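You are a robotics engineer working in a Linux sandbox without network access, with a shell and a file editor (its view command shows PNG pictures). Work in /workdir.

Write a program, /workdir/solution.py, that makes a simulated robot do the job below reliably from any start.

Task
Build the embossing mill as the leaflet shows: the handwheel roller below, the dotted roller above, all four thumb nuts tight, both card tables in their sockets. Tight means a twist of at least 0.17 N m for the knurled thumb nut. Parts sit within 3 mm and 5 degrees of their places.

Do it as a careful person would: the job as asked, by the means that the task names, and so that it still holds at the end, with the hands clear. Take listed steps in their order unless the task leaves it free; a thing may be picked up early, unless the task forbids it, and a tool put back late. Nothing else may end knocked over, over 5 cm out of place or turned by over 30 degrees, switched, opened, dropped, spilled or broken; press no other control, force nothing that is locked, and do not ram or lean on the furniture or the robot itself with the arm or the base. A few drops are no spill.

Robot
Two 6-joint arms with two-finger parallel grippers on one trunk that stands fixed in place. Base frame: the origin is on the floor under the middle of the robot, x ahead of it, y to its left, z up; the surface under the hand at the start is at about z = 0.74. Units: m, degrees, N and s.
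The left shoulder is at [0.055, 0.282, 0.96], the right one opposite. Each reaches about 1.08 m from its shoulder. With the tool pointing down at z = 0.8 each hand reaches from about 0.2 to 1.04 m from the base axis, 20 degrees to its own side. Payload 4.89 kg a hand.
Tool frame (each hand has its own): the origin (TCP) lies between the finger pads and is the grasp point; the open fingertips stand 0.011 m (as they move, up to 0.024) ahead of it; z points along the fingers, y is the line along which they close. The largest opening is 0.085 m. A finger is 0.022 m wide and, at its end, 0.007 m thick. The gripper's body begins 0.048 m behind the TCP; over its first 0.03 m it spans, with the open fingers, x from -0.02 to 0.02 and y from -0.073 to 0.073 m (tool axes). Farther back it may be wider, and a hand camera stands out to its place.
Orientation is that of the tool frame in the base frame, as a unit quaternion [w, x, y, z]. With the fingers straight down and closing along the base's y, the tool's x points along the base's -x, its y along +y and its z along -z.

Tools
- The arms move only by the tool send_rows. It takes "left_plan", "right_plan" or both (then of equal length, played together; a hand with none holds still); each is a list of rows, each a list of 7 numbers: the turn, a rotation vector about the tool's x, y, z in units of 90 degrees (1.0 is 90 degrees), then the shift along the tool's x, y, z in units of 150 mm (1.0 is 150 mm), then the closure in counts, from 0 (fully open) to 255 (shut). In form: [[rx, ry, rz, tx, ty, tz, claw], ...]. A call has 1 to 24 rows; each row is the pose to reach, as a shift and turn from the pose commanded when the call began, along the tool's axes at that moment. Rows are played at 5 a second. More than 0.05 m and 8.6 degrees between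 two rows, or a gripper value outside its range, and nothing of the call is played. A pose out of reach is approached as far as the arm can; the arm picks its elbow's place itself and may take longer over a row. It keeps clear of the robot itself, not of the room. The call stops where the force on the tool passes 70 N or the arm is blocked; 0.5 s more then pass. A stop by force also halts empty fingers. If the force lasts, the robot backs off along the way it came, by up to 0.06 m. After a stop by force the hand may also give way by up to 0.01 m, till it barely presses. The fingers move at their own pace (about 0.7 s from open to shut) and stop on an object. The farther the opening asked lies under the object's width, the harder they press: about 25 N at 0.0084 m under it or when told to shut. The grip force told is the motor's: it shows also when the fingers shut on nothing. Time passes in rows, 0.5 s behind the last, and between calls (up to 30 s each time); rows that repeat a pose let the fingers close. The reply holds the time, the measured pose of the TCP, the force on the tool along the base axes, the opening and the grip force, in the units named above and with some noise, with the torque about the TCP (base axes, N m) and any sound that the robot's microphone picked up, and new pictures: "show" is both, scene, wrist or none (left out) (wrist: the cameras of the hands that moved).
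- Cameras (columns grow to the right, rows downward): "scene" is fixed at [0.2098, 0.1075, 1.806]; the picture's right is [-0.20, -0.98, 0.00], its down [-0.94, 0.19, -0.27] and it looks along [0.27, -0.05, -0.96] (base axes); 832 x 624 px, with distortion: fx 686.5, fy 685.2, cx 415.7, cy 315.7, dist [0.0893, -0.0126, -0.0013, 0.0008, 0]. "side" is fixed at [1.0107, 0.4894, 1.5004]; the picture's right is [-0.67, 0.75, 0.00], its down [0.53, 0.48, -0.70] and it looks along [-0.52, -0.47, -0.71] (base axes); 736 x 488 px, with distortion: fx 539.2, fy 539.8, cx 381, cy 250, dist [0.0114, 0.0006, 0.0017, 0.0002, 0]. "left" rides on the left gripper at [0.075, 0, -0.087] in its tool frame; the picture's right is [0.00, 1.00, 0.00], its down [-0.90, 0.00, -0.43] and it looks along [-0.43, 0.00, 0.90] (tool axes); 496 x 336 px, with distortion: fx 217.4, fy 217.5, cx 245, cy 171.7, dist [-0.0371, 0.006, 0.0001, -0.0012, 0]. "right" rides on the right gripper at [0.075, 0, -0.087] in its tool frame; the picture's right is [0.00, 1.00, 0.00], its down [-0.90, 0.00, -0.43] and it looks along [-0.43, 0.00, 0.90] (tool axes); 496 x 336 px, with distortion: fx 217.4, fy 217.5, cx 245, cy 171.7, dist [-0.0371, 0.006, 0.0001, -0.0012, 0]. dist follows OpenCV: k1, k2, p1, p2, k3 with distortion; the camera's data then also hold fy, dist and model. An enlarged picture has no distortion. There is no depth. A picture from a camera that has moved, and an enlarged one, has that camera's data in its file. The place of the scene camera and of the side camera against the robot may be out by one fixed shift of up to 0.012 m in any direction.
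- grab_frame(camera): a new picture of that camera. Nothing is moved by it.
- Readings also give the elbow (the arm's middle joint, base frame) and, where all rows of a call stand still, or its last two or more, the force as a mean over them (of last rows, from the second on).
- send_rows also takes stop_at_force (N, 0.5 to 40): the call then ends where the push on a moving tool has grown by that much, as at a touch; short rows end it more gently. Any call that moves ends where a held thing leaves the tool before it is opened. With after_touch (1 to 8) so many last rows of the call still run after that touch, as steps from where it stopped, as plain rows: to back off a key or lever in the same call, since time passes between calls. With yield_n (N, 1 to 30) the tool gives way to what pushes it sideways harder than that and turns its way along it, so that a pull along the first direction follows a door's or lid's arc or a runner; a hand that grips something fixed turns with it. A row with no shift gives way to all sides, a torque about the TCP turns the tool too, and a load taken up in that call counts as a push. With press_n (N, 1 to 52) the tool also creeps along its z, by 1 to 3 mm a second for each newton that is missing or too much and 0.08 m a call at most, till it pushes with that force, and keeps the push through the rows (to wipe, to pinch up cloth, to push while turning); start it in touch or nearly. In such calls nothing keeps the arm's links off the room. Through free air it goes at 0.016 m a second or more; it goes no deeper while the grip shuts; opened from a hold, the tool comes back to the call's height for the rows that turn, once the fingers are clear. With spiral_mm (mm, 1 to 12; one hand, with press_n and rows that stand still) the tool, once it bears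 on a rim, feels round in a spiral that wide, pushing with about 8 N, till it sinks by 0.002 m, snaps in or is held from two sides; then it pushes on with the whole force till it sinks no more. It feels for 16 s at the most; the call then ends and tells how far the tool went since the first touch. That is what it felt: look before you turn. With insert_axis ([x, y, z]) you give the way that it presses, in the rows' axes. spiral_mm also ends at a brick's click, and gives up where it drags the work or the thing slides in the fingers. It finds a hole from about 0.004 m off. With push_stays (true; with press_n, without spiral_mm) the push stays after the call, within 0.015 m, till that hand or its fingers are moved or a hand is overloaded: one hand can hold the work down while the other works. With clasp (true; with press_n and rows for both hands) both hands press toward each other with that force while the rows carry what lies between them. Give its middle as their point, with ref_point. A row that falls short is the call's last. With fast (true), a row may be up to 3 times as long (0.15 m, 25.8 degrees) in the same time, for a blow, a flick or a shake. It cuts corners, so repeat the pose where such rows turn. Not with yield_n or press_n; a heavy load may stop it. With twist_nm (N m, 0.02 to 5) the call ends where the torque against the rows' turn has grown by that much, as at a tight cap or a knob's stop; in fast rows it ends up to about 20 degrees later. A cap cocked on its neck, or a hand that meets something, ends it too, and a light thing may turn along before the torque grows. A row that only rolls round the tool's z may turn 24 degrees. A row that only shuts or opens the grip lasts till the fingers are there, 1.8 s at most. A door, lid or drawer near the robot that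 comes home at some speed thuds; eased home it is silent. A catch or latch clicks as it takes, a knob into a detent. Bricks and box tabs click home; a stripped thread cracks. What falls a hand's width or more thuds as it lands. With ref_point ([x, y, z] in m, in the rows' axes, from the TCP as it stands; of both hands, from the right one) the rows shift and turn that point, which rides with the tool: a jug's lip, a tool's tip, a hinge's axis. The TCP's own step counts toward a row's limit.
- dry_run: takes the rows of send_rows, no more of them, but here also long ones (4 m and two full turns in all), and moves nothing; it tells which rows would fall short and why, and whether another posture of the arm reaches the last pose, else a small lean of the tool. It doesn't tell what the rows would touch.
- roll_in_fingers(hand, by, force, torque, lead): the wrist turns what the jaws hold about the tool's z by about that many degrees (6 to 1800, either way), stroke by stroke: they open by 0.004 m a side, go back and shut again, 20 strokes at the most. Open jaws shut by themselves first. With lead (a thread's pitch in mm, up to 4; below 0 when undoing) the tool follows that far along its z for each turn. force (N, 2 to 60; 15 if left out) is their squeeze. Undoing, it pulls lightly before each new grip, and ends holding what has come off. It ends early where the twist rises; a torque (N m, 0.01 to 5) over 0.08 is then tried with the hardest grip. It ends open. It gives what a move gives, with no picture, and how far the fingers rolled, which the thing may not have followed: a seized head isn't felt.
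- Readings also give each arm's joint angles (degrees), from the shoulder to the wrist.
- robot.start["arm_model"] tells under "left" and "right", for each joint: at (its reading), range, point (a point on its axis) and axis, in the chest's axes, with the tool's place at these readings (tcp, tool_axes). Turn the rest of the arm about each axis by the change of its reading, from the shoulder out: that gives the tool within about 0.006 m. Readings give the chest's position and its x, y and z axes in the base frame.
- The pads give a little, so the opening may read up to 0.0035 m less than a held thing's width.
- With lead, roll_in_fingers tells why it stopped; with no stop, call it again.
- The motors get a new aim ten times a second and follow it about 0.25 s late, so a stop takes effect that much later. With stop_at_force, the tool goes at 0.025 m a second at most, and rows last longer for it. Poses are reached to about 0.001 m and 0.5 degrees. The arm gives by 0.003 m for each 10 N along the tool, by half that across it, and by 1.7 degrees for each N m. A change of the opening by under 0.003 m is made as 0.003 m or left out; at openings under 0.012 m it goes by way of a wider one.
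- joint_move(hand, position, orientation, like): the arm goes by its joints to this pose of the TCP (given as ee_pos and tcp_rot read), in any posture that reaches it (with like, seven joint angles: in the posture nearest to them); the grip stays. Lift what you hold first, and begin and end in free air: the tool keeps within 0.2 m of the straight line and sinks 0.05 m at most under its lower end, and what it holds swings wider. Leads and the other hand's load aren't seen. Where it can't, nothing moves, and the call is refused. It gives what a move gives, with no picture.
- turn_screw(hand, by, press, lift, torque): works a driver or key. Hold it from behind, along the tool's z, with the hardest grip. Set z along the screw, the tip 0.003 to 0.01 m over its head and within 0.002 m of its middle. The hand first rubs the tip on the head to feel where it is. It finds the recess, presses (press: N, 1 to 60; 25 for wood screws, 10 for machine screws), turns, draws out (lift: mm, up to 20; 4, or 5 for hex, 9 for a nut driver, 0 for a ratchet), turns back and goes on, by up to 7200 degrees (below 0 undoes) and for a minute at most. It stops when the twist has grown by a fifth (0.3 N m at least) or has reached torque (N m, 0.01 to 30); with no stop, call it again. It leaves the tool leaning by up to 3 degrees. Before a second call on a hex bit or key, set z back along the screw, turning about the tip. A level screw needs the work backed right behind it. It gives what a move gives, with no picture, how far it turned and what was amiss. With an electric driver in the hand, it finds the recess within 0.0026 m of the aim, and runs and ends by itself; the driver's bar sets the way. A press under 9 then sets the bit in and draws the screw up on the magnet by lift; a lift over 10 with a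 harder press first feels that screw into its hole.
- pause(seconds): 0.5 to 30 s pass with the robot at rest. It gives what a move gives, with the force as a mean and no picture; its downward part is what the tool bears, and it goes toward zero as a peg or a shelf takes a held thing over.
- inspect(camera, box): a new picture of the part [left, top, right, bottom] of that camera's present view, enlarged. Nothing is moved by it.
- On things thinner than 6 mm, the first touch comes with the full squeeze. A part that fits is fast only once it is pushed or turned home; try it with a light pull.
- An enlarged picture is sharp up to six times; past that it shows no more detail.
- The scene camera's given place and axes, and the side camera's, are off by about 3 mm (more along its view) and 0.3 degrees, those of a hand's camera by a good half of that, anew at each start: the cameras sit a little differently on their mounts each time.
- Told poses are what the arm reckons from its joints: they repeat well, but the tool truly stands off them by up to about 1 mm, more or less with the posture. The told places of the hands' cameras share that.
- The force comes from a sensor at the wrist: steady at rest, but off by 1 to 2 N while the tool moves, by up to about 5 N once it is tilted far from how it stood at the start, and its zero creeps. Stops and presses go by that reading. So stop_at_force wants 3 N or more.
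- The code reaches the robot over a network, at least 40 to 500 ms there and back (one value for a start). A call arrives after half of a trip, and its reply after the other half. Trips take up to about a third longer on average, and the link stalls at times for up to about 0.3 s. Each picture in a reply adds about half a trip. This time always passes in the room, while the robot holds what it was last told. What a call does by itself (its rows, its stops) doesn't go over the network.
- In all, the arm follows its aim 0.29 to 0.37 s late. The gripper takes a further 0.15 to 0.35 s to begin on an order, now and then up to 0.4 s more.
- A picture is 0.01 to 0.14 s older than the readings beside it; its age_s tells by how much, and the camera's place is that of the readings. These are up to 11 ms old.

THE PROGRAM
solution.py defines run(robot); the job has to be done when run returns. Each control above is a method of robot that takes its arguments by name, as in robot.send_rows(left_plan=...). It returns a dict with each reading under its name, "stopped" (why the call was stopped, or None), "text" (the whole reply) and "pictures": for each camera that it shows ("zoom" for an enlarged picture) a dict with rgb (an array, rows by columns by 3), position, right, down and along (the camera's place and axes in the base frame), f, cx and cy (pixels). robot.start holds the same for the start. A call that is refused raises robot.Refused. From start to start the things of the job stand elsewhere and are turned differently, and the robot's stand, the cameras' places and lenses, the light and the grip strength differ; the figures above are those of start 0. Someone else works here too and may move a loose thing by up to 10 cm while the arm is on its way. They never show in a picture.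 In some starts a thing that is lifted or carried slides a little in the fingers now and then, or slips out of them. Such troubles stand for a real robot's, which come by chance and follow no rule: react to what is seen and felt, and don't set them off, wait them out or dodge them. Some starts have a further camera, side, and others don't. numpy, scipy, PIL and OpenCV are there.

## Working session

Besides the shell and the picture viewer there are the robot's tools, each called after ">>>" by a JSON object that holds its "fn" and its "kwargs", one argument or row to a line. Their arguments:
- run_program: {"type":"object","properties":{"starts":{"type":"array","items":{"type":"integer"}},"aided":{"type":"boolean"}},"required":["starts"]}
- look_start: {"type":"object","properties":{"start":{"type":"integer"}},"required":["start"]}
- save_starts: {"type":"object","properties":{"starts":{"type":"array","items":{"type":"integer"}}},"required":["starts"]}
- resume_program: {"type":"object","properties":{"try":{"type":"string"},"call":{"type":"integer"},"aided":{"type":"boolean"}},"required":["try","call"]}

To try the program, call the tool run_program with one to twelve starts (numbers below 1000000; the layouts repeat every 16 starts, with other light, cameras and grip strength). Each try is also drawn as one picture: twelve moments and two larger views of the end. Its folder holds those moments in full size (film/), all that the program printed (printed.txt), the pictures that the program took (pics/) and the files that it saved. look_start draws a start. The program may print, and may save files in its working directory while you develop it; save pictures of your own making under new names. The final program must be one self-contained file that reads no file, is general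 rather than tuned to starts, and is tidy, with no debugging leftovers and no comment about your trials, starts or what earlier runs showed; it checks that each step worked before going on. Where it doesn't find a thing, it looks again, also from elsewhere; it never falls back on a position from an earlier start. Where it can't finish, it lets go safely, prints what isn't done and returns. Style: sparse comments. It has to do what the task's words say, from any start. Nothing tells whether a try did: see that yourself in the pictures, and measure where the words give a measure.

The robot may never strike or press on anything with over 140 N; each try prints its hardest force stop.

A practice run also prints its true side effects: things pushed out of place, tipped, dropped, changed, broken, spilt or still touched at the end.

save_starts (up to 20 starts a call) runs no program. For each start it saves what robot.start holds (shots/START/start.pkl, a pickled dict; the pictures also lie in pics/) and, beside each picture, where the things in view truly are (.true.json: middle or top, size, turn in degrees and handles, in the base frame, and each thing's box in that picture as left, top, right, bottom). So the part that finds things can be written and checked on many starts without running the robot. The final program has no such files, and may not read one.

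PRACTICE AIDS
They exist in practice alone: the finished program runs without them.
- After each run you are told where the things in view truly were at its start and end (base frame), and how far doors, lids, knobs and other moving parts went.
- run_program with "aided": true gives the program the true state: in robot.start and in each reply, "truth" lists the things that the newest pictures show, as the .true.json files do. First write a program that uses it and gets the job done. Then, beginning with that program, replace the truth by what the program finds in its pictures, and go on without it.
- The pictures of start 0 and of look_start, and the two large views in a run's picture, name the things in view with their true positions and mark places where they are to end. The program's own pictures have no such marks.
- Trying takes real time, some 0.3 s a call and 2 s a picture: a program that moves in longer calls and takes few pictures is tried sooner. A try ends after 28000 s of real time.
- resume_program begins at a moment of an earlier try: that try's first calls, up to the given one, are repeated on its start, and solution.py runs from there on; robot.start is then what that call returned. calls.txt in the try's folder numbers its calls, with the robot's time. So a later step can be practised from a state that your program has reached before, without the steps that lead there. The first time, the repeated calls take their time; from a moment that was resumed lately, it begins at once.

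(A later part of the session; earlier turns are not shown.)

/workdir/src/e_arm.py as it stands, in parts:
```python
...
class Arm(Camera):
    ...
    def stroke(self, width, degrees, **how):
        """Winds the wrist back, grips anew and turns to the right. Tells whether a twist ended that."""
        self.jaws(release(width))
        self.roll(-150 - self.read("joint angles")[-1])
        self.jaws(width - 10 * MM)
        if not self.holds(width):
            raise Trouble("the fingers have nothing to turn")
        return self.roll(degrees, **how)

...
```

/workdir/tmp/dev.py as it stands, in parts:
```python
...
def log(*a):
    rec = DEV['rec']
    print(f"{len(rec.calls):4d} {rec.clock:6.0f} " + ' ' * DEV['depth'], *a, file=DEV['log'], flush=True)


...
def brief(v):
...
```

```bash
cd /workdir && sed -i 's/self.roll(-150 - self.read("joint angles")\[-1\])/self.roll(-150 - self.posture(self.at)[0])/' src/e_arm.py && grep -n "self.roll(-150" src/e_arm.py
cat > brief.sh <<'E'
# brief.sh RUN FROM TO : the log without moves and survey lists
awk -v a=${2:-0} -v b=${3:-99999} '$1>=a && $1<=b' runs/${1/_/_start}/log.txt | grep -v " - send\| - dry\|feel_load\| aim \|drift\| held \[\|TROUBLE fit_one\| = examine\|  plan \|clear_hand\| lower \|= seen_in\| fit_one\|     <" | sed 's/  */ /g' | cut -c1-${4:-170}
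E
chmod +x brief.sh; ./brief.sh 017_184 380 | grep -v "fit \|survey\|insert \[" | head -150
```

```text
140:        self.roll(-150 - self.posture(self.at)[0])
 432 701 TROUBLE tighten the thumb nut doesn't get tight
 434 704 search thumb nut 1
 472 742 search_mill thumb nut
 479 778 identified <thumb nut [27.7 69.8 91.6] z[ 0. -0. 57.3] h90.0 s0.46>
 480 790 examine <thumb nut [28. 71.1 90.8] z[ 0. -0. 57.3] h90.1 s1.00>
 485 796 identified <thumb nut [27.3 69.6 91.9] z[ 0.3 -4.9 57.1] h-86.6 s0.59>
 486 796 = plan <cost 0 w22/38 at[-0. 0. 20.9] tilt0 goal [-28.3 70. 92.5] z[-0. 0. 57.3] h-90.0> cpu 0.2
 486 796 pick <thumb nut [27.3 69.6 91.9] z[ 0.3 -4.9 57.1] h-86.6 s0.59> <cost 0 w22/38 at[-0. 0. 20.9] tilt0 goal [-28.3 70. 92.5] z[-0. 0. 57.3] h-90.0>
 492 808 TROUBLE pick stopped in row 5 (left hand): the held thing left the tool; the commanded pose is now the measured one
 494 811 search thumb nut 2
 531 845 search_mill thumb nut
 538 881 identified <thumb nut [27.4 69.2 91.8] z[ 0. -0. 57.3] h90.0 s0.57>
 539 890 examine <thumb nut [27.7 70.6 91.1] z[ 0. -0. 57.3] h90.1 s1.00>
 544 896 identified <thumb nut [27.4 69.6 91.9] z[-0.3 -5.6 57. ] h-93.4 s0.57>
 545 896 = plan <cost 1 w22/38 at[-0. 0. 20.9] tilt0 goal [-28.3 70. 92.5] z[-0. 0. 57.3] h-90.0> cpu 0.2
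 545 896 pick <thumb nut [27.4 69.6 91.9] z[-0.3 -5.6 57. ] h-93.4 s0.57> <cost 1 w22/38 at[-0. 0. 20.9] tilt0 goal [-28.3 70. 92.5] z[-0. 0. 57.3] h-90.0>
 551 908 TROUBLE pick stopped in row 5 (left hand): the held thing left the tool; the commanded pose is now the measured one
 553 910 search thumb nut 3
 590 942 search_mill thumb nut
 597 979 identified <thumb nut [28.1 69.7 91.4] z[ 0. -0. 57.3] h89.9 s0.42>
 597 979 examine <thumb nut [-120.8 2.3 6.9] z[ 9.1 1.9 56.5] h90.2 s0.53>
 602 997 identified <thumb nut [-119.7 3.9 8.3] z[ 0. -0. 57.3] h90.0 s0.54>
 603 997 = plan <cost 1 w22/38 at[ 2.5 0. 20.7] tilt7 goal [ 27.8 -70. 92.5] z[-0. 0. 57.3] h90.0> cpu 0.2
 603 997 pick <thumb nut [-119.7 3.9 8.3] z[ 0. -0. 57.3] h90.0 s0.54> <cost 1 w22/38 at[ 2.5 0. 20.7] tilt7 goal [ 27.8 -70. 92.5] z[-0. 0. 57.3] h90.0>
 620 1023 tighten [ 28. -70. 86.5]
 666 1119 seen_in_place thumb nut [ 28. -70. 86.5]
 667 1119 examine <thumb nut [ 10.5 -257.6 6.8] z[ 2.1 7. 56.8] h90.2 s0.50>
 672 1125 identified <thumb nut [ 8.8 -255.1 8.4] z[ 0. -0. 57.3] h90.0 s0.52>
 673 1125 = plan <cost 2 w22/38 at[-3.9 1. 20.9] tilt0 goal [-28.3 -70.5 92.5] z[-0. 0. 57.3] h105.0> cpu 0.4
 673 1125 pick <thumb nut [ 8.8 -255.1 8.4] z[ 0. -0. 57.3] h90.0 s0.52> <cost 2 w22/38 at[-3.9 1. 20.9] tilt0 goal [-28.3 -70.5 92.5] z[-0. 0. 57.3] h105.0>
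 690 1153 tighten [-28. -70. 86.5]
 736 1248 seen_in_place thumb nut [-28. -70. 86.5]
 737 1248 examine <thumb nut [ 17.7 -103.2 10.8] z[ 0.5 57.3 0.8] h-87.2 s0.49>
 742 1255 identified <thumb nut [ -6.2 -83.8 42.1] z[ -0.5 -57.3 -0. ] h122.6 s0.39>
 742 1255 = plan None cpu 38.2
 742 1255 set_down_free <thumb nut [ -6.2 -83.8 42.1] z[ -0.5 -57.3 -0. ] h122.6 s0.39> 8.0000
 742 1255 = plan None cpu 133.1
 742 1255 = set_down_free False cpu 133.6
 743 1288 examine <thumb nut [ -5.6 -82.6 41.4] z[ -0.4 -57.3 -0. ] h144.8 s0.39>
 748 1295 identified <thumb nut [ -6. -90.6 50.6] z[ -0.6 -57.3 -0. ] h144.8 s0.19>
 748 1295 TROUBLE examine the thumb nut isn't where it seemed to be
 748 1295 search thumb nut 4
 786 1372 examine <thumb nut [-91.7 143.9 6. ] z[ 4.1 0.4 57.2] h90.2 s0.52>
 791 1378 identified <thumb nut [-92. 144.2 7.3] z[ 2.8 1.4 57.2] h28.0 s0.55>
 792 1378 = plan <cost 3 w22/38 at[-1.4 -2.4 22.2] tilt8 goal [27.8 69.9 92.5] z[-0. 0. 57.3] h30.0> cpu 0.7
 792 1378 pick <thumb nut [-92. 144.2 7.3] z[ 2.8 1.4 57.2] h28.0 s0.55> <cost 3 w22/38 at[-1.4 -2.4 22.2] tilt8 goal [27.8 69.9 92.5] z[-0. 0. 57.3] h30.0>
 829 1499 TROUBLE insert the thumb nut doesn't go into its place
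 830 1499 = plan <cost 25 w22/0 at[-0.7 -1.4 15.5] tilt5 goal [ -80. -280. 10.5] z[ 0. -0. 57.3] h30.1> cpu 0.3
 830 1499 lay_down [ -80. -280. 10.5] z[ 0. -0. 57.3] h30.1 0.0250
 837 1516 search thumb nut 5
 876 1556 examine <thumb nut [ -79. -282.6 6.8] z[ 5.1 3.6 57. ] h90.0 s0.49>
 881 1591 identified <thumb nut [ -79.9 -280.3 8.3] z[ 0. -0. 57.3] h89.7 s0.53>
 882 1591 = plan <cost 4 w22/38 at[-0. 0. 20.9] tilt0 goal [27.5 69.9 92.5] z[-0. 0. 57.3] h90.0> cpu 0.2
 882 1591 pick <thumb nut [ -79.9 -280.3 8.3] z[ 0. -0. 57.3] h89.7 s0.53> <cost 4 w22/38 at[-0. 0. 20.9] tilt0 goal [27.5 69.9 92.5] z[-0. 0. 57.3] h90.0>
 918 1697 TROUBLE insert the thumb nut doesn't go into its place
 919 1697 = plan <cost 12 w22/0 at[-0.9 -1. 16.4] tilt4 goal [-160. -300. 10.5] z[ 0. -0. 57.3] h90.0> cpu 0.3
 919 1697 lay_down [-160. -300. 10.5] z[ 0. -0. 57.3] h90.0 0.0250
 926 1714 search thumb nut 6
 965 1786 examine <thumb nut [-162.5 -300.8 7.4] z[ 4.5 2.7 57.1] h89.9 s0.48>
 970 1792 identified <thumb nut [-162. -299.8 7.9] z[ 2.5 -0.7 57.2] h-14.6 s0.59>
 971 1792 = plan <cost 5 w22/38 at[ 0. -0. 22.4] tilt0 goal [27.9 69.9 92.5] z[-0. 0. 57.3] h-15.1> cpu 0.2
 971 1792 pick <thumb nut [-162. -299.8 7.9] z[ 2.5 -0.7 57.2] h-14.6 s0.59> <cost 5 w22/38 at[ 0. -0. 22.4] tilt0 goal [27.9 69.9 92.5] z[-0. 0. 57.3] h-15.1>
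1008 1905 TROUBLE insert the thumb nut doesn't go into its place
1009 1905 = plan <cost 9 w22/0 at[ 0.6 1.5 16.7] tilt4 goal [-160. -300. 10.5] z[ 0. -0. 57.3] h-0.0> cpu 0.3
1009 1905 lay_down [-160. -300. 10.5] z[ 0. -0. 57.3] h-0.0 0.0250
1016 1922 search thumb nut 7
1055 1993 examine <thumb nut [-161.5 -300.2 7.6] z[12.5 3.7 55.8] h90.5 s0.49>
1060 1998 identified <thumb nut [-159.9 -299.6 8.4] z[ 0. -0. 57.3] h71.4 s0.57>
1061 1998 = plan <cost 5 w22/38 at[ 0. -0. 20.9] tilt0 goal [-28.1 70. 92.5] z[-0. 0. 57.3] h119.9> cpu 0.2
1061 1998 pick <thumb nut [-159.9 -299.6 8.4] z[ 0. -0. 57.3] h71.4 s0.57> <cost 5 w22/38 at[ 0. -0. 20.9] tilt0 goal [-28.1 70. 92.5] z[-0. 0. 57.3] h119.9>
1078 2026 tighten [-28. 70. 86.5]
1124 2122 seen_in_place thumb nut [-28. 70. 86.5]
1125 2122 examine <thumb nut [ -18.9 -103. 11.5] z[-1.7 57.3 0.5] h-83.2 s0.39>
1130 2129 identified <thumb nut [ -6.7 -87.2 42.4] z[-2.4 57.3 0. ] h122.6 s0.47>
1130 2129 = plan None cpu 28.7
1130 2129 set_down_free <thumb nut [ -6.7 -87.2 42.4] z[-2.4 57.3 0. ] h122.6 s0.47> 12.0000
1130 2129 = plan None cpu 129.4
1130 2129 = set_down_free False cpu 129.8
1131 2163 examine <thumb nut [ -6. -86. 41.7] z[-2.5 57.2 0. ] h144.8 s0.47>
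1136 2169 identified <thumb nut [ -6.4 -87.2 45.5] z[ 0.4 57.3 0. ] h144.8 s0.31>
1136 2169 TROUBLE examine the thumb nut isn't where it seemed to be
1136 2169 search thumb nut 8
1174 2251 examine <thumb nut [-202.1 318.9 10.4] z[-0.3 57.1 -4.2] h87.7 s0.38>
1179 2256 identified <thumb nut [-202.5 321.7 12.6] z[ 1. -57.3 -0. ] h144.8 s0.34>
1179 2256 TROUBLE examine the thumb nut isn't where it seemed to be
1179 2256 search thumb nut 9
1216 2303 examine <thumb nut [ 17.6 -102.7 10.8] z[ 0.4 57.3 0.8] h-87.2 s0.44>
1221 2338 identified <thumb nut [ -6. -87.1 43.5] z[ 0.9 57.3 0. ] h122.6 s0.43>
1221 2338 = plan None cpu 35.3
1221 2338 set_down_free <thumb nut [ -6. -87.1 43.5] z[ 0.9 57.3 0. ] h122.6 s0.43> 12.0000
1221 2338 = plan None cpu 134.9
1221 2338 = set_down_free False cpu 135.4
1222 2372 examine <thumb nut [ -5.3 -85.9 42.8] z[ 0.8 57.3 0. ] h144.8 s0.43>
1227 2379 identified <thumb nut [ -6.2 -87.4 44.2] z[ 1.9 57.3 0. ] h144.8 s0.28>
1227 2379 TROUBLE examine the thumb nut isn't where it seemed to be
1227 2379 search thumb nut 10
1264 2425 search_mill thumb nut
1271 2461 identified <thumb nut [27.5 69.7 93.3] z[ 0. -0. 57.3] h90.0 s0.48>
1272 2472 examine <thumb nut [27.8 71. 92.6] z[ 0. -0. 57.3] h90.1 s1.00>
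1277 2478 identified <thumb nut [27.3 69.7 93.4] z[ 0. -0. 57.3] h90.1 s0.54>
1277 2478 tighten [28. 70. 86.5]
1336 2561 TROUBLE tighten the thumb nut doesn't get tight
1338 2564 search thumb nut 11
1376 2601 search_mill thumb nut
1383 2638 identified <thumb nut [27.6 70.2 91.9] z[ 0. -0. 57.3] h89.8 s0.45>
1384 2647 examine <thumb nut [27.9 71.5 91.2] z[ 0. -0. 57.3] h89.9 s1.00>
1389 2653 identified <thumb nut [27.2 69.9 92. ] z[ 1.3 -4.4 57.1] h-73.6 s0.59>
1390 2653 = plan <cost 2 w22/38 at[ 2.4 -0.7 20.7] tilt8 goal [28.2 69.8 92.5] z[-0. 0. 57.3] h-75.1> cpu 0.3
1390 2653 pick <thumb nut [27.2 69.9 92. ] z[ 1.3 -4.4 57.1] h-73.6 s0.59> <cost 2 w22/38 at[ 2.4 -0.7 20.7] tilt8 goal [28.2 69.8 92.5] z[-0. 0. 57.3] h-75.1>
1396 2666 TROUBLE pick stopped in row 5 (left hand): the held thing left the tool; the commanded pose is now the measured one
1398 2669 search thumb nut 12
1435 2702 search_mill thumb nut
1442 2739 identified <thumb nut [27.4 69.5 92.4] z[ 0. -0. 57.3] h90.0 s0.41>
1442 2739 move_aside <card table [-27.9 240.2 23.7] z[ 2. 0.8 57.3] h106.9 s0.60>
1443 2755 examine <card table [-28.1 241.3 23. ] z[ 2. 0.8 57.3] h107.0 s0.60>
1448 2760 identified <card table [-27.7 241.8 24. ] z[ 0. -0. 57.3] h-73.1 s0.57>
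1448 2760 set_down_free <card table [-27.7 241.8 24. ] z[ 0. -0. 57.3] h-73.1 s0.57>
1449 2760 = plan <cost 5 w50/66 at[ 0. 0. 20.7] tilt0 goal [ -80. -280. 27.5] z[ 0. -0. 57.3] h0.1> cpu 0.1
1449 2760 pick <card table [-27.7 241.8 24. ] z[ 0. -0. 57.3] h-73.1 s0.57> <cost 5 w50/66 at[ 0. 0. 20.7] tilt0 goal [ -80. -280. 27.5] z[ 0. -0. 57.3] h0.1>
1458 2781 lay_down [ -80. -280. 27.5] z[ 0. -0. 57.3] h0.1
1463 2791 = set_down_free True cpu 0.8
1499 2826 examine <thumb nut [ -11.6 -103.1 10.8] z[-0.4 57.3 0.6] h-85.6 s0.51>
1504 2861 identified <thumb nut [ -5.9 -86.6 72.2] z[ 3.6 -55.9 -12.3] h93.8 s0.32>
1504 2861 TROUBLE examine the thumb nut isn't where it seemed to be
1504 2861 search thumb nut 13
1542 2936 examine <thumb nut [ 21.2 -102.9 11.5] z[ 0.3 57.3 0.6] h-83.0 s0.43>
1547 2941 identified <thumb nut [ -3.7 -90.6 56.3] z[ 0.9 57. 6.2] h89.3 s0.33>
1547 2941 TROUBLE examine the thumb nut isn't where it seemed to be
1547 2941 search thumb nut 14
1584 2984 examine <thumb nut [-201.7 322.7 10.8] z[ 0.2 -57.2 2.9] h90.2 s0.42>
1589 3018 identified <thumb nut [-202.5 321.9 12.7] z[ -0.2 -57.3 -0. ] h144.8 s0.36>
1589 3018 TROUBLE examine the thumb nut isn't where it seemed to be
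1589 3018 search thumb nut 15
1626 3062 search_mill thumb nut
1633 3098 identified <thumb nut [27.4 69.8 92.2] z[ 0. -0. 57.3] h89.9 s0.44>
1634 3117 examine <thumb nut [27.7 71.1 91.5] z[ 0. -0. 57.3] h90.0 s1.00>
1639 3123 identified <thumb nut [27.3 70.1 92.4] z[ 0. -0. 57.3] h90.0 s0.50>
1639 3123 tighten [28. 70. 86.5]
1698 3205 TROUBLE tighten the thumb nut doesn't get tight
1700 3209 search thumb nut 16
1738 3247 search_mill thumb nut
1745 3284 identified <thumb nut [27.9 69.6 90.5] z[ 0. -0. 57.3] h-112.4 s0.58>
1746 3302 examine <thumb nut [28.2 70.9 89.8] z[ 0. -0. 57.3] h-112.2 s1.00>
1751 3308 identified <thumb nut [27.1 69.9 91. ] z[ 0.6 -5.8 57. ] h-84.8 s0.61>
1752 3308 = plan <cost 2 w22/38 at[ 3.5 2. 20.9] tilt0 goal [28.2 69.8 92.5] z[-0. 0. 57.3] h-120.1> cpu 0.4
1752 3308 pick <thumb nut [27.1 69.9 91. ] z[ 0.6 -5.8 57. ] h-84.8 s0.61> <cost 2 w22/38 at[ 3.5 2. 20.9] tilt0 goal [28.2 69.8 92.5] z[-0. 0. 57.3] h-120.1>
1758 3320 TROUBLE pick stopped in row 5 (left hand): the held thing left the tool; the commanded pose is now the measured one
1760 3323 search thumb nut 17
1797 3360 search_mill thumb nut
1804 3396 identified <thumb nut [27.1 69.3 91.3] z[ 0. -0. 57.3] h89.8 s0.50>
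```

```bash
cd /workdir && ./brief.sh 017_189 280 | grep -v "fit \|survey\|insert \[\| pick <" | cut -c1-140 | head -120
```

```text
 323 540 seen_in_place thumb nut [-28. -70. 86.5]
 326 546 examine <thumb nut [ 83.4 126.4 14.8] z[ 0. 2.6 57.2] h90.0 s0.52>
 331 552 identified <thumb nut [ 97.2 127.1 6.4] z[ 2.8 -4.9 57. ] h-60.3 s0.56>
 332 552 = plan <cost 3 w22/38 at[ 0. -0. 23.9] tilt0 goal [-27.7 70. 92.5] z[ 0. -0. 57.3] h-60.0> cpu 4.1
 337 566 TROUBLE pick the fingers missed the thumb nut
 337 566 search thumb nut 1
 350 571 examine <thumb nut [ 60.5 177.8 6.7] z[-3.2 -1.8 57.2] h90.1 s0.56>
 355 588 identified <thumb nut [ 60.9 175.8 6.4] z[ 0.1 -0. 57.3] h90.2 s0.52>
 356 588 = plan <cost 1 w22/38 at[-0. 0. 20.9] tilt0 goal [28.3 69.9 92.5] z[ 0. -0. 57.3] h90.0> cpu 0.4
 373 612 tighten [28. 70. 86.5]
 432 690 TROUBLE tighten the thumb nut doesn't get tight
 434 693 search thumb nut 2
 472 728 search_mill thumb nut
 479 763 identified <thumb nut [27.6 69.6 92.4] z[ 0.1 0. 57.3] h-113.4 s0.50>
 480 782 examine <thumb nut [27.5 69.4 91.5] z[ 0.1 -0. 57.3] h-113.4 s1.00>
 485 787 identified <thumb nut [28.1 69.4 91.7] z[-0.2 -4.5 57.1] h-94.4 s0.59>
 486 787 = plan <cost 1 w22/38 at[-0. 0. 20.9] tilt0 goal [28. 69.8 92.5] z[ 0. -0. 57.3] h-90.0> cpu 0.1
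 492 799 TROUBLE pick stopped in row 5 (left hand): the held thing left the tool; the commanded pose is now the measured one
 494 802 search thumb nut 3
 531 833 search_mill thumb nut
 538 868 identified <thumb nut [27.9 69.7 92.7] z[ 0.1 0. 57.3] h90.0 s0.46>
 539 880 examine <thumb nut [27.8 69.4 91.8] z[ 0.1 -0. 57.3] h90.0 s1.00>
 544 886 identified <thumb nut [28.3 69. 92. ] z[ 0.1 -0. 57.3] h90.0 s0.54>
 544 886 tighten [28. 70. 86.5]
 603 964 TROUBLE tighten the thumb nut doesn't get tight
 605 967 search thumb nut 4
 643 1001 search_mill thumb nut
 650 1037 identified <thumb nut [27.6 69.4 91.5] z[ 0.1 0. 57.3] h90.0 s0.52>
 651 1045 examine <thumb nut [27.5 69.2 90.6] z[ 0.1 -0. 57.3] h90.0 s1.00>
 656 1050 identified <thumb nut [28.2 69.2 91.1] z[ 2.9 -5.1 57. ] h-61.0 s0.59>
 657 1050 = plan <cost 1 w22/38 at[ 3.5 -2. 20.9] tilt0 goal [28. 69.8 92.5] z[ 0. -0. 57.3] h-60.0> cpu 0.2
 663 1062 TROUBLE pick stopped in row 5 (left hand): the held thing left the tool; the commanded pose is now the measured one
 665 1065 search thumb nut 5
 702 1099 search_mill thumb nut
 709 1135 identified <thumb nut [27.6 69.4 90.9] z[ 0.1 0. 57.3] h-111.8 s0.52>
 710 1156 examine <thumb nut [27.5 69.2 90. ] z[ 0.1 -0. 57.3] h-111.8 s1.00>
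 715 1161 identified <thumb nut [28.3 69.2 90.8] z[ 1. -4.4 57.1] h-78.1 s0.64>
 716 1161 = plan <cost 1 w22/38 at[-2.5 0. 20.7] tilt7 goal [-28. 69.8 92.5] z[ 0. -0. 57.3] h-90.0> cpu 0.3
 722 1173 TROUBLE pick stopped in row 5 (left hand): the held thing left the tool; the commanded pose is now the measured one
 724 1176 search thumb nut 6
 761 1209 search_mill thumb nut
 768 1244 identified <thumb nut [27.5 69.2 91.5] z[ 0.1 0. 57.3] h-111.7 s0.41>
 769 1264 examine <thumb nut [-24.2 398.2 -3.1] z[ 1.5 -0.2 57.3] h90.0 s0.53>
 774 1268 identified <thumb nut [-23.5 394. -1.5] z[ 1.3 -0.6 57.3] h-25.9 s0.60>
 775 1268 = plan <cost 6 w22/38 at[-3.5 -2. 20.9] tilt0 goal [28. 69.8 92.5] z[ 0. -0. 57.3] h-120.0> cpu 0.9
 811 1348 TROUBLE insert the thumb nut doesn't go into its place
 812 1348 = plan <cost 28 w22/0 at[-3.8 -2.2 15.7] tilt6 goal [ -20. -240. 10.5] z[ 0.1 -0. 57.3] h-119.9> cpu 0.5
 812 1348 lay_down [ -20. -240. 10.5] z[ 0.1 -0. 57.3] h-119.9 0.0250
 819 1365 search thumb nut 7
 858 1401 examine <thumb nut [ -18.2 -241.4 6.8] z[-5.7 2.1 57. ] h89.8 s0.60>
 863 1436 identified <thumb nut [ -19.9 -240.3 7.3] z[ 3.4 0.8 57.2] h13.3 s0.62>
 864 1436 = plan <cost 3 w22/38 at[-0. -0. 20.9] tilt0 goal [ 28.1 -70.8 92.5] z[ 0. 0. 57.3] h15.0> cpu 0.4
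 881 1462 tighten [ 28. -70. 86.5]
 927 1557 seen_in_place thumb nut [ 28. -70. 86.5]
 929 1560 examine <thumb nut [-200.9 322.1 10.1] z[ -0. -57.2 2.4] h89.3 s0.43>
 934 1566 identified <thumb nut [-206.1 316.9 12.2] z[49.2 -0. 29.3] h0.0 s0.33>
 934 1566 TROUBLE examine the thumb nut isn't where it seemed to be
 934 1566 search thumb nut 8
 971 1606 examine <thumb nut [-236.1 -163.7 1.9] z[-57.2 -2.1 -2.6] h178.8 s0.38>
 976 1642 identified <thumb nut [-236.2 -162.4 2.8] z[-57.3 -1.8 0.1] h-179.9 s0.44>
 977 1642 = plan <cost 39 w22/38 at[ -0. -17.8 15.1] tilt52 goal [-27.9 69.1 92.5] z[ 0. 0. 57.3] h135.0> cpu 4.9
 994 1681 tighten [-28. 70. 86.5]
1040 1778 seen_in_place thumb nut [-28. 70. 86.5]
1041 1778 examine <thumb nut [ -74.8 -388.8 2.5] z[ -0.3 56.2 -11. ] h89.6 s0.40>
1046 1784 identified <thumb nut [ -99.3 -392.5 21.4] z[-48.8 13.8 -26.6] h-15.8 s0.16>
1046 1784 TROUBLE examine the thumb nut isn't where it seemed to be
1046 1784 search thumb nut 9
1084 1861 examine <thumb nut [ 22.1 -97. 11.8] z[-0.3 57.3 1.2] h-81.7 s0.40>
1089 1866 identified <thumb nut [ 6.6 -92.2 15.3] z[ 0.2 -57.3 -0. ] h-179.9 s0.37>
1089 1866 = plan None cpu 16.7
1089 1866 set_down_free <thumb nut [ 6.6 -92.2 15.3] z[ 0.2 -57.3 -0. ] h-179.9 s0.37> 12.0000
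1089 1866 = plan None cpu 66.1
1089 1866 = set_down_free False cpu 66.4
1090 1899 examine <thumb nut [ 6.5 -92.4 14.3] z[ 0.2 -57.3 -0. ] h164.7 s0.37>
1095 1905 identified <thumb nut [ -3.7 -94. 65.6] z[ 2.3 57.3 0. ] h164.7 s0.17>
1095 1905 TROUBLE examine the thumb nut isn't where it seemed to be
1095 1905 search thumb nut 10
1132 1951 search_mill thumb nut
1139 1986 identified <thumb nut [28.1 68.8 91.1] z[-4.1 -4.3 57. ] h-134.2 s0.37>
1139 1986 move_aside <card table [ -70.4 -425. 11.3] z[-26.1 -45.1 23.9] h-30.4 s0.49>
1139 1986 examine <card table [ -70.4 -425. 11.3] z[-26.1 -45.1 23.9] h-30.4 s0.49>
1144 2008 identified <card table [ -71.7 -423.1 11.7] z[-26.3 -44.9 23.9] h-30.5 s0.53>
1144 2008 set_down_free <card table [ -71.7 -423.1 11.7] z[-26.3 -44.9 23.9] h-30.5 s0.53>
1145 2008 = plan <cost 87 w60/76 at[-13. 0. -10.3] tilt8 goal [ -20. -260. 29.] z[-57.3 -0. 0.1] h-90.0> cpu 1.2
1154 2030 lay_down [ -20. -260. 29.] z[-57.3 -0. 0.1] h-90.0
1159 2041 = set_down_free True cpu 1.9
1194 2072 examine <thumb nut [-200.3 321.9 10.9] z[ 0.6 57.2 -3.2] h85.8 s0.42>
1199 2107 identified <thumb nut [-206.3 314.3 12.7] z[49.4 -0.4 29.1] h-0.4 s0.30>
1199 2107 TROUBLE examine the thumb nut isn't where it seemed to be
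1199 2107 search thumb nut 11
1236 2151 examine <thumb nut [ 20.9 -96.6 10.8] z[ 0.8 57.3 1.2] h-84.1 s0.41>
1241 2186 identified <thumb nut [ 4.2 -92.1 16.7] z[ 0.2 -57.3 -0. ] h-179.9 s0.42>
1241 2186 = plan None cpu 21.8
1241 2186 set_down_free <thumb nut [ 4.2 -92.1 16.7] z[ 0.2 -57.3 -0. ] h-179.9 s0.42> 12.0000
1241 2186 = plan None cpu 80.8
1241 2186 = set_down_free False cpu 81.2
1242 2219 examine <thumb nut [ 4.1 -92.3 15.7] z[ 0.2 -57.3 -0. ] h164.7 s0.42>
1247 2225 identified <thumb nut [ -4. -94. 67.7] z[ 2.9 57.2 0. ] h164.7 s0.17>
1247 2225 TROUBLE examine the thumb nut isn't where it seemed to be
1247 2225 search thumb nut 12
1284 2265 search_mill thumb nut
1291 2300 identified <thumb nut [28.2 68.8 91.3] z[ 0.1 0. 57.3] h90.1 s0.49>
1292 2311 examine <thumb nut [28.1 68.6 90.3] z[ 0.1 -0. 57.3] h90.1 s1.00>
1297 2316 identified <thumb nut [28.6 68.7 90.6] z[-2.5 -3.7 57.1] h-125.5 s0.62>
1298 2316 = plan <cost 2 w22/38 at[ 1.2 0.7 21.3] tilt7 goal [28.1 69.2 92.5] z[ 0. -0. 57.3] h-120.0> cpu 0.3
1304 2328 TROUBLE pick stopped in row 5 (left hand): the held thing left the tool; the commanded pose is now the measured one
1306 2331 search thumb nut 13
1343 2363 search_mill thumb nut
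1350 2399 identified <thumb nut [27.6 68.8 91.1] z[ 0.1 0. 57.3] h90.1 s0.43>
1351 2421 examine <thumb nut [ 92.8 343.9 10. ] z[ -9.3 -56.5 -1.8] h-97.8 s0.46>
1356 2425 identified <thumb nut [ 80.5 330.8 4.7] z[ 7.6 0.2 56.8] h1.8 s0.09>
1356 2425 TROUBLE examine the thumb nut isn't where it seemed to be
1356 2425 search thumb nut 14
1393 2468 search_mill thumb nut
1400 2504 identified <thumb nut [27.7 68.9 91.2] z[ 0.1 0. 57.3] h90.0 s0.54>
1401 2512 examine <thumb nut [27.6 68.6 90.3] z[ 0.1 -0. 57.3] h90.1 s1.00>
1406 2517 identified <thumb nut [28.5 68.8 90.9] z[ 1. -3.4 57.2] h-75.4 s0.64>
1406 2517 tighten [28. 70. 86.5]
1465 2596 TROUBLE tighten the thumb nut doesn't get tight
1467 2599 search thumb nut 15
```

```bash
cd /workdir && awk '$1<=330' runs/017_start186/log.txt | grep -v " - send\|feel_load\| aim \|drift\| held \[\|TROUBLE fit_one\| = examine\|  plan \|clear_hand\| lower \|= seen_in\| fit_one\|<thumb\|<card\|<bearing\| pick <" | sed 's/  */ /g' | cut -c1-150 | head -120
```

```text
 0 0 begin
 35 47 base [482. 40. 749.4] -0.03 mount [-0.8 -0.1 -3.5]
 35 47 base [482.7 40.9 748.7] 0.05 mount [ 0.2 0.5 -0.6]
 35 47 survey
 68 90 <dotted roller [-144.5 121.1 30.6] z[-0. 4. 57.2] h90.9 s0.40>
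 68 90 <lower block [ -72.1 -249.8 10.5] z[ 2. -0.6 57.3] h178.2 s0.61>
 68 90 <spacer block [-131.8 261.9 13.2] z[-0.4 -0.2 57.3] h-111.6 s0.68>
 68 90 <spacer block [-145.1 -113.8 13.9] z[56.3 -0.3 10.8] h-154.5 s0.38>
 68 90 <lower block [-233.2 92.7 7.9] z[-13.7 1.3 55.6] h-135.0 s0.37>
 68 90 examine <lower block [ -72.1 -249.8 10.5] z[ 2. -0.6 57.3] h178.2 s0.61>
 73 125 identified <lower block [ -72.1 -250. 10.6] z[ 0.1 -0. 57.3] h178.1 s0.74>
 74 125 = plan <cost 2 w20/36 at[-0. 0. 18.5] tilt0 goal [ 0. -70. 28.] z[ 0. 0. 57.3] h90.0> cpu 0.8
 77 134 fit pick s0.83 d[ 0.1 -0.3 0.3] a0.0
 80 140 insert [ 0. -70. 28.]
 94 167 fit seen_in_place s0.83 d[-1. -0.3 0.9] a0.6
 95 171 examine <lower block [-232.7 93.3 7.2] z[-13.7 1.3 55.6] h-134.9 s0.37>
 100 177 identified <lower block [-230.5 94.8 9.5] z[-13.7 -0.2 55.6] h-135.4 s0.79>
 101 177 = plan <cost 19 w20/36 at[-37.4 0. 22.6] tilt22 goal [-0.1 70.1 28. ] z[ 0. 0. 57.3] h-90.0> cpu 6.3
 104 191 fit pick s0.88 d[-0. -0.4 0.6] a0.0
 107 197 insert [ 0. 70. 28.]
 121 225 fit seen_in_place s0.88 d[-0.5 0.1 0.8] a0.8
 121 225 search handwheel roller 1
 124 229 survey
 157 266 <spacer block [-131.7 261.8 13.1] z[-0.3 -0.2 57.3] h-111.6 s0.70>
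 157 266 <dotted roller [-142.3 130.3 39.6] z[-0.2 4.2 57.1] h91.0 s0.36>
 157 266 <spacer block [-144.8 -122. 12.2] z[56.3 -0.3 10.5] h175.8 s0.36>
 157 266 search_mill handwheel roller
 164 301 identified <handwheel roller [-16.4 -64.6 75. ] z[-13.2 -0.6 55.8] h-177.6 s0.24>
 164 301 search handwheel roller 2
 167 335 survey
 200 374 <dotted roller [-146.2 115.7 22.8] z[-0. 0.6 57.3] h90.2 s0.47>
 200 374 <spacer block [-131.3 262.9 13.1] z[-0.3 -0.2 57.3] h-111.5 s0.69>
 200 374 <handwheel roller [-146.2 -122.1 23.2] z[ 0.1 0.3 57.3] h-90.1 s0.29>
 200 374 <spacer block [-144.1 -119.5 12.2] z[56.3 -0.2 10.5] h-179.6 s0.36>
 200 374 search_mill handwheel roller
 207 409 identified <handwheel roller [35.8 94.5 28.8] z[-10.2 0.6 56.4] h176.5 s0.25>
 208 444 examine <handwheel roller [-147. -122.8 23.9] z[ 0.1 0.3 57.3] h-90.2 s0.29>
 213 449 identified <handwheel roller [-144.8 -115. 26.7] z[ 0.1 -0.5 57.3] h90.1 s0.57>
 214 449 = plan <cost 6 w26/42 at[ 0. 5. 16.2] tilt0 goal [-0.3 0. 38. ] z[ 0. 0. 57.3] h89.9> cpu 1.1
 217 459 fit pick s0.64 d[0.1 0. 0.2] a0.1
 220 465 insert [ 0. -0. 38.]
 234 491 seen_in_place handwheel roller [ 0. 0. 38.]
 235 491 fit seen_in_place s0.63 d[ 0.3 -1.3 -0.1] a0.4
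 236 495 examine <spacer block [-131.3 262.9 13.1] z[-0.3 -0.2 57.3] h-111.5 s0.69>
 241 501 identified <spacer block [-131. 262.9 13.9] z[ 0.1 -0. 57.3] h-111.6 s0.67>
 242 501 = plan <cost 3 w78/85 at[0. 0. 7.8] tilt0 goal [ 0. 70. 51.] z[ 0. 0. 57.3] h-90.1> cpu 0.5
 245 507 fit pick s0.80 d[-0.3 -0.1 0.5] a0.0
 248 513 insert [ 0. 70. 51.]
 261 532 seen_in_place spacer block [ 0. 70. 51.]
 262 532 fit seen_in_place s0.79 d[-0.1 -0.1 1.2] a0.9
 262 532 search spacer block 1
 265 536 survey
 298 567 <dotted roller [-146.8 114.7 22.5] z[-0. 0.8 57.3] h90.2 s0.46>
 298 567 <spacer block [ 134.5 -538.2 30.6] z[31.9 47.1 -6.8] h145.6 s0.32>
 298 567 search_mill spacer block
 305 603 identified <spacer block [-5.5 57. 90.7] z[-56.8 -5.8 4.3] h94.8 s0.44>
 306 635 examine <spacer block [-5. 58. 90.] z[-56.8 -5.8 4.3] h94.9 s1.00>
 311 641 identified <spacer block [-4.5 69.9 85.5] z[28.9 -1.8 49.4] h-90.4 s0.41>
 312 641 = plan <cost 12 w20/36 at[32.8 0. 17.8] tilt15 goal [ -0.2 -70.2 51. ] z[ 0. 0. 57.3] h-90.1> cpu 4.5
 315 658 fit pick s0.26 d[ 0.3 0.2 -0.2] a2.1
 315 658 TROUBLE pick the spacer block has moved
 315 658 search spacer block 2
 318 663 survey
```

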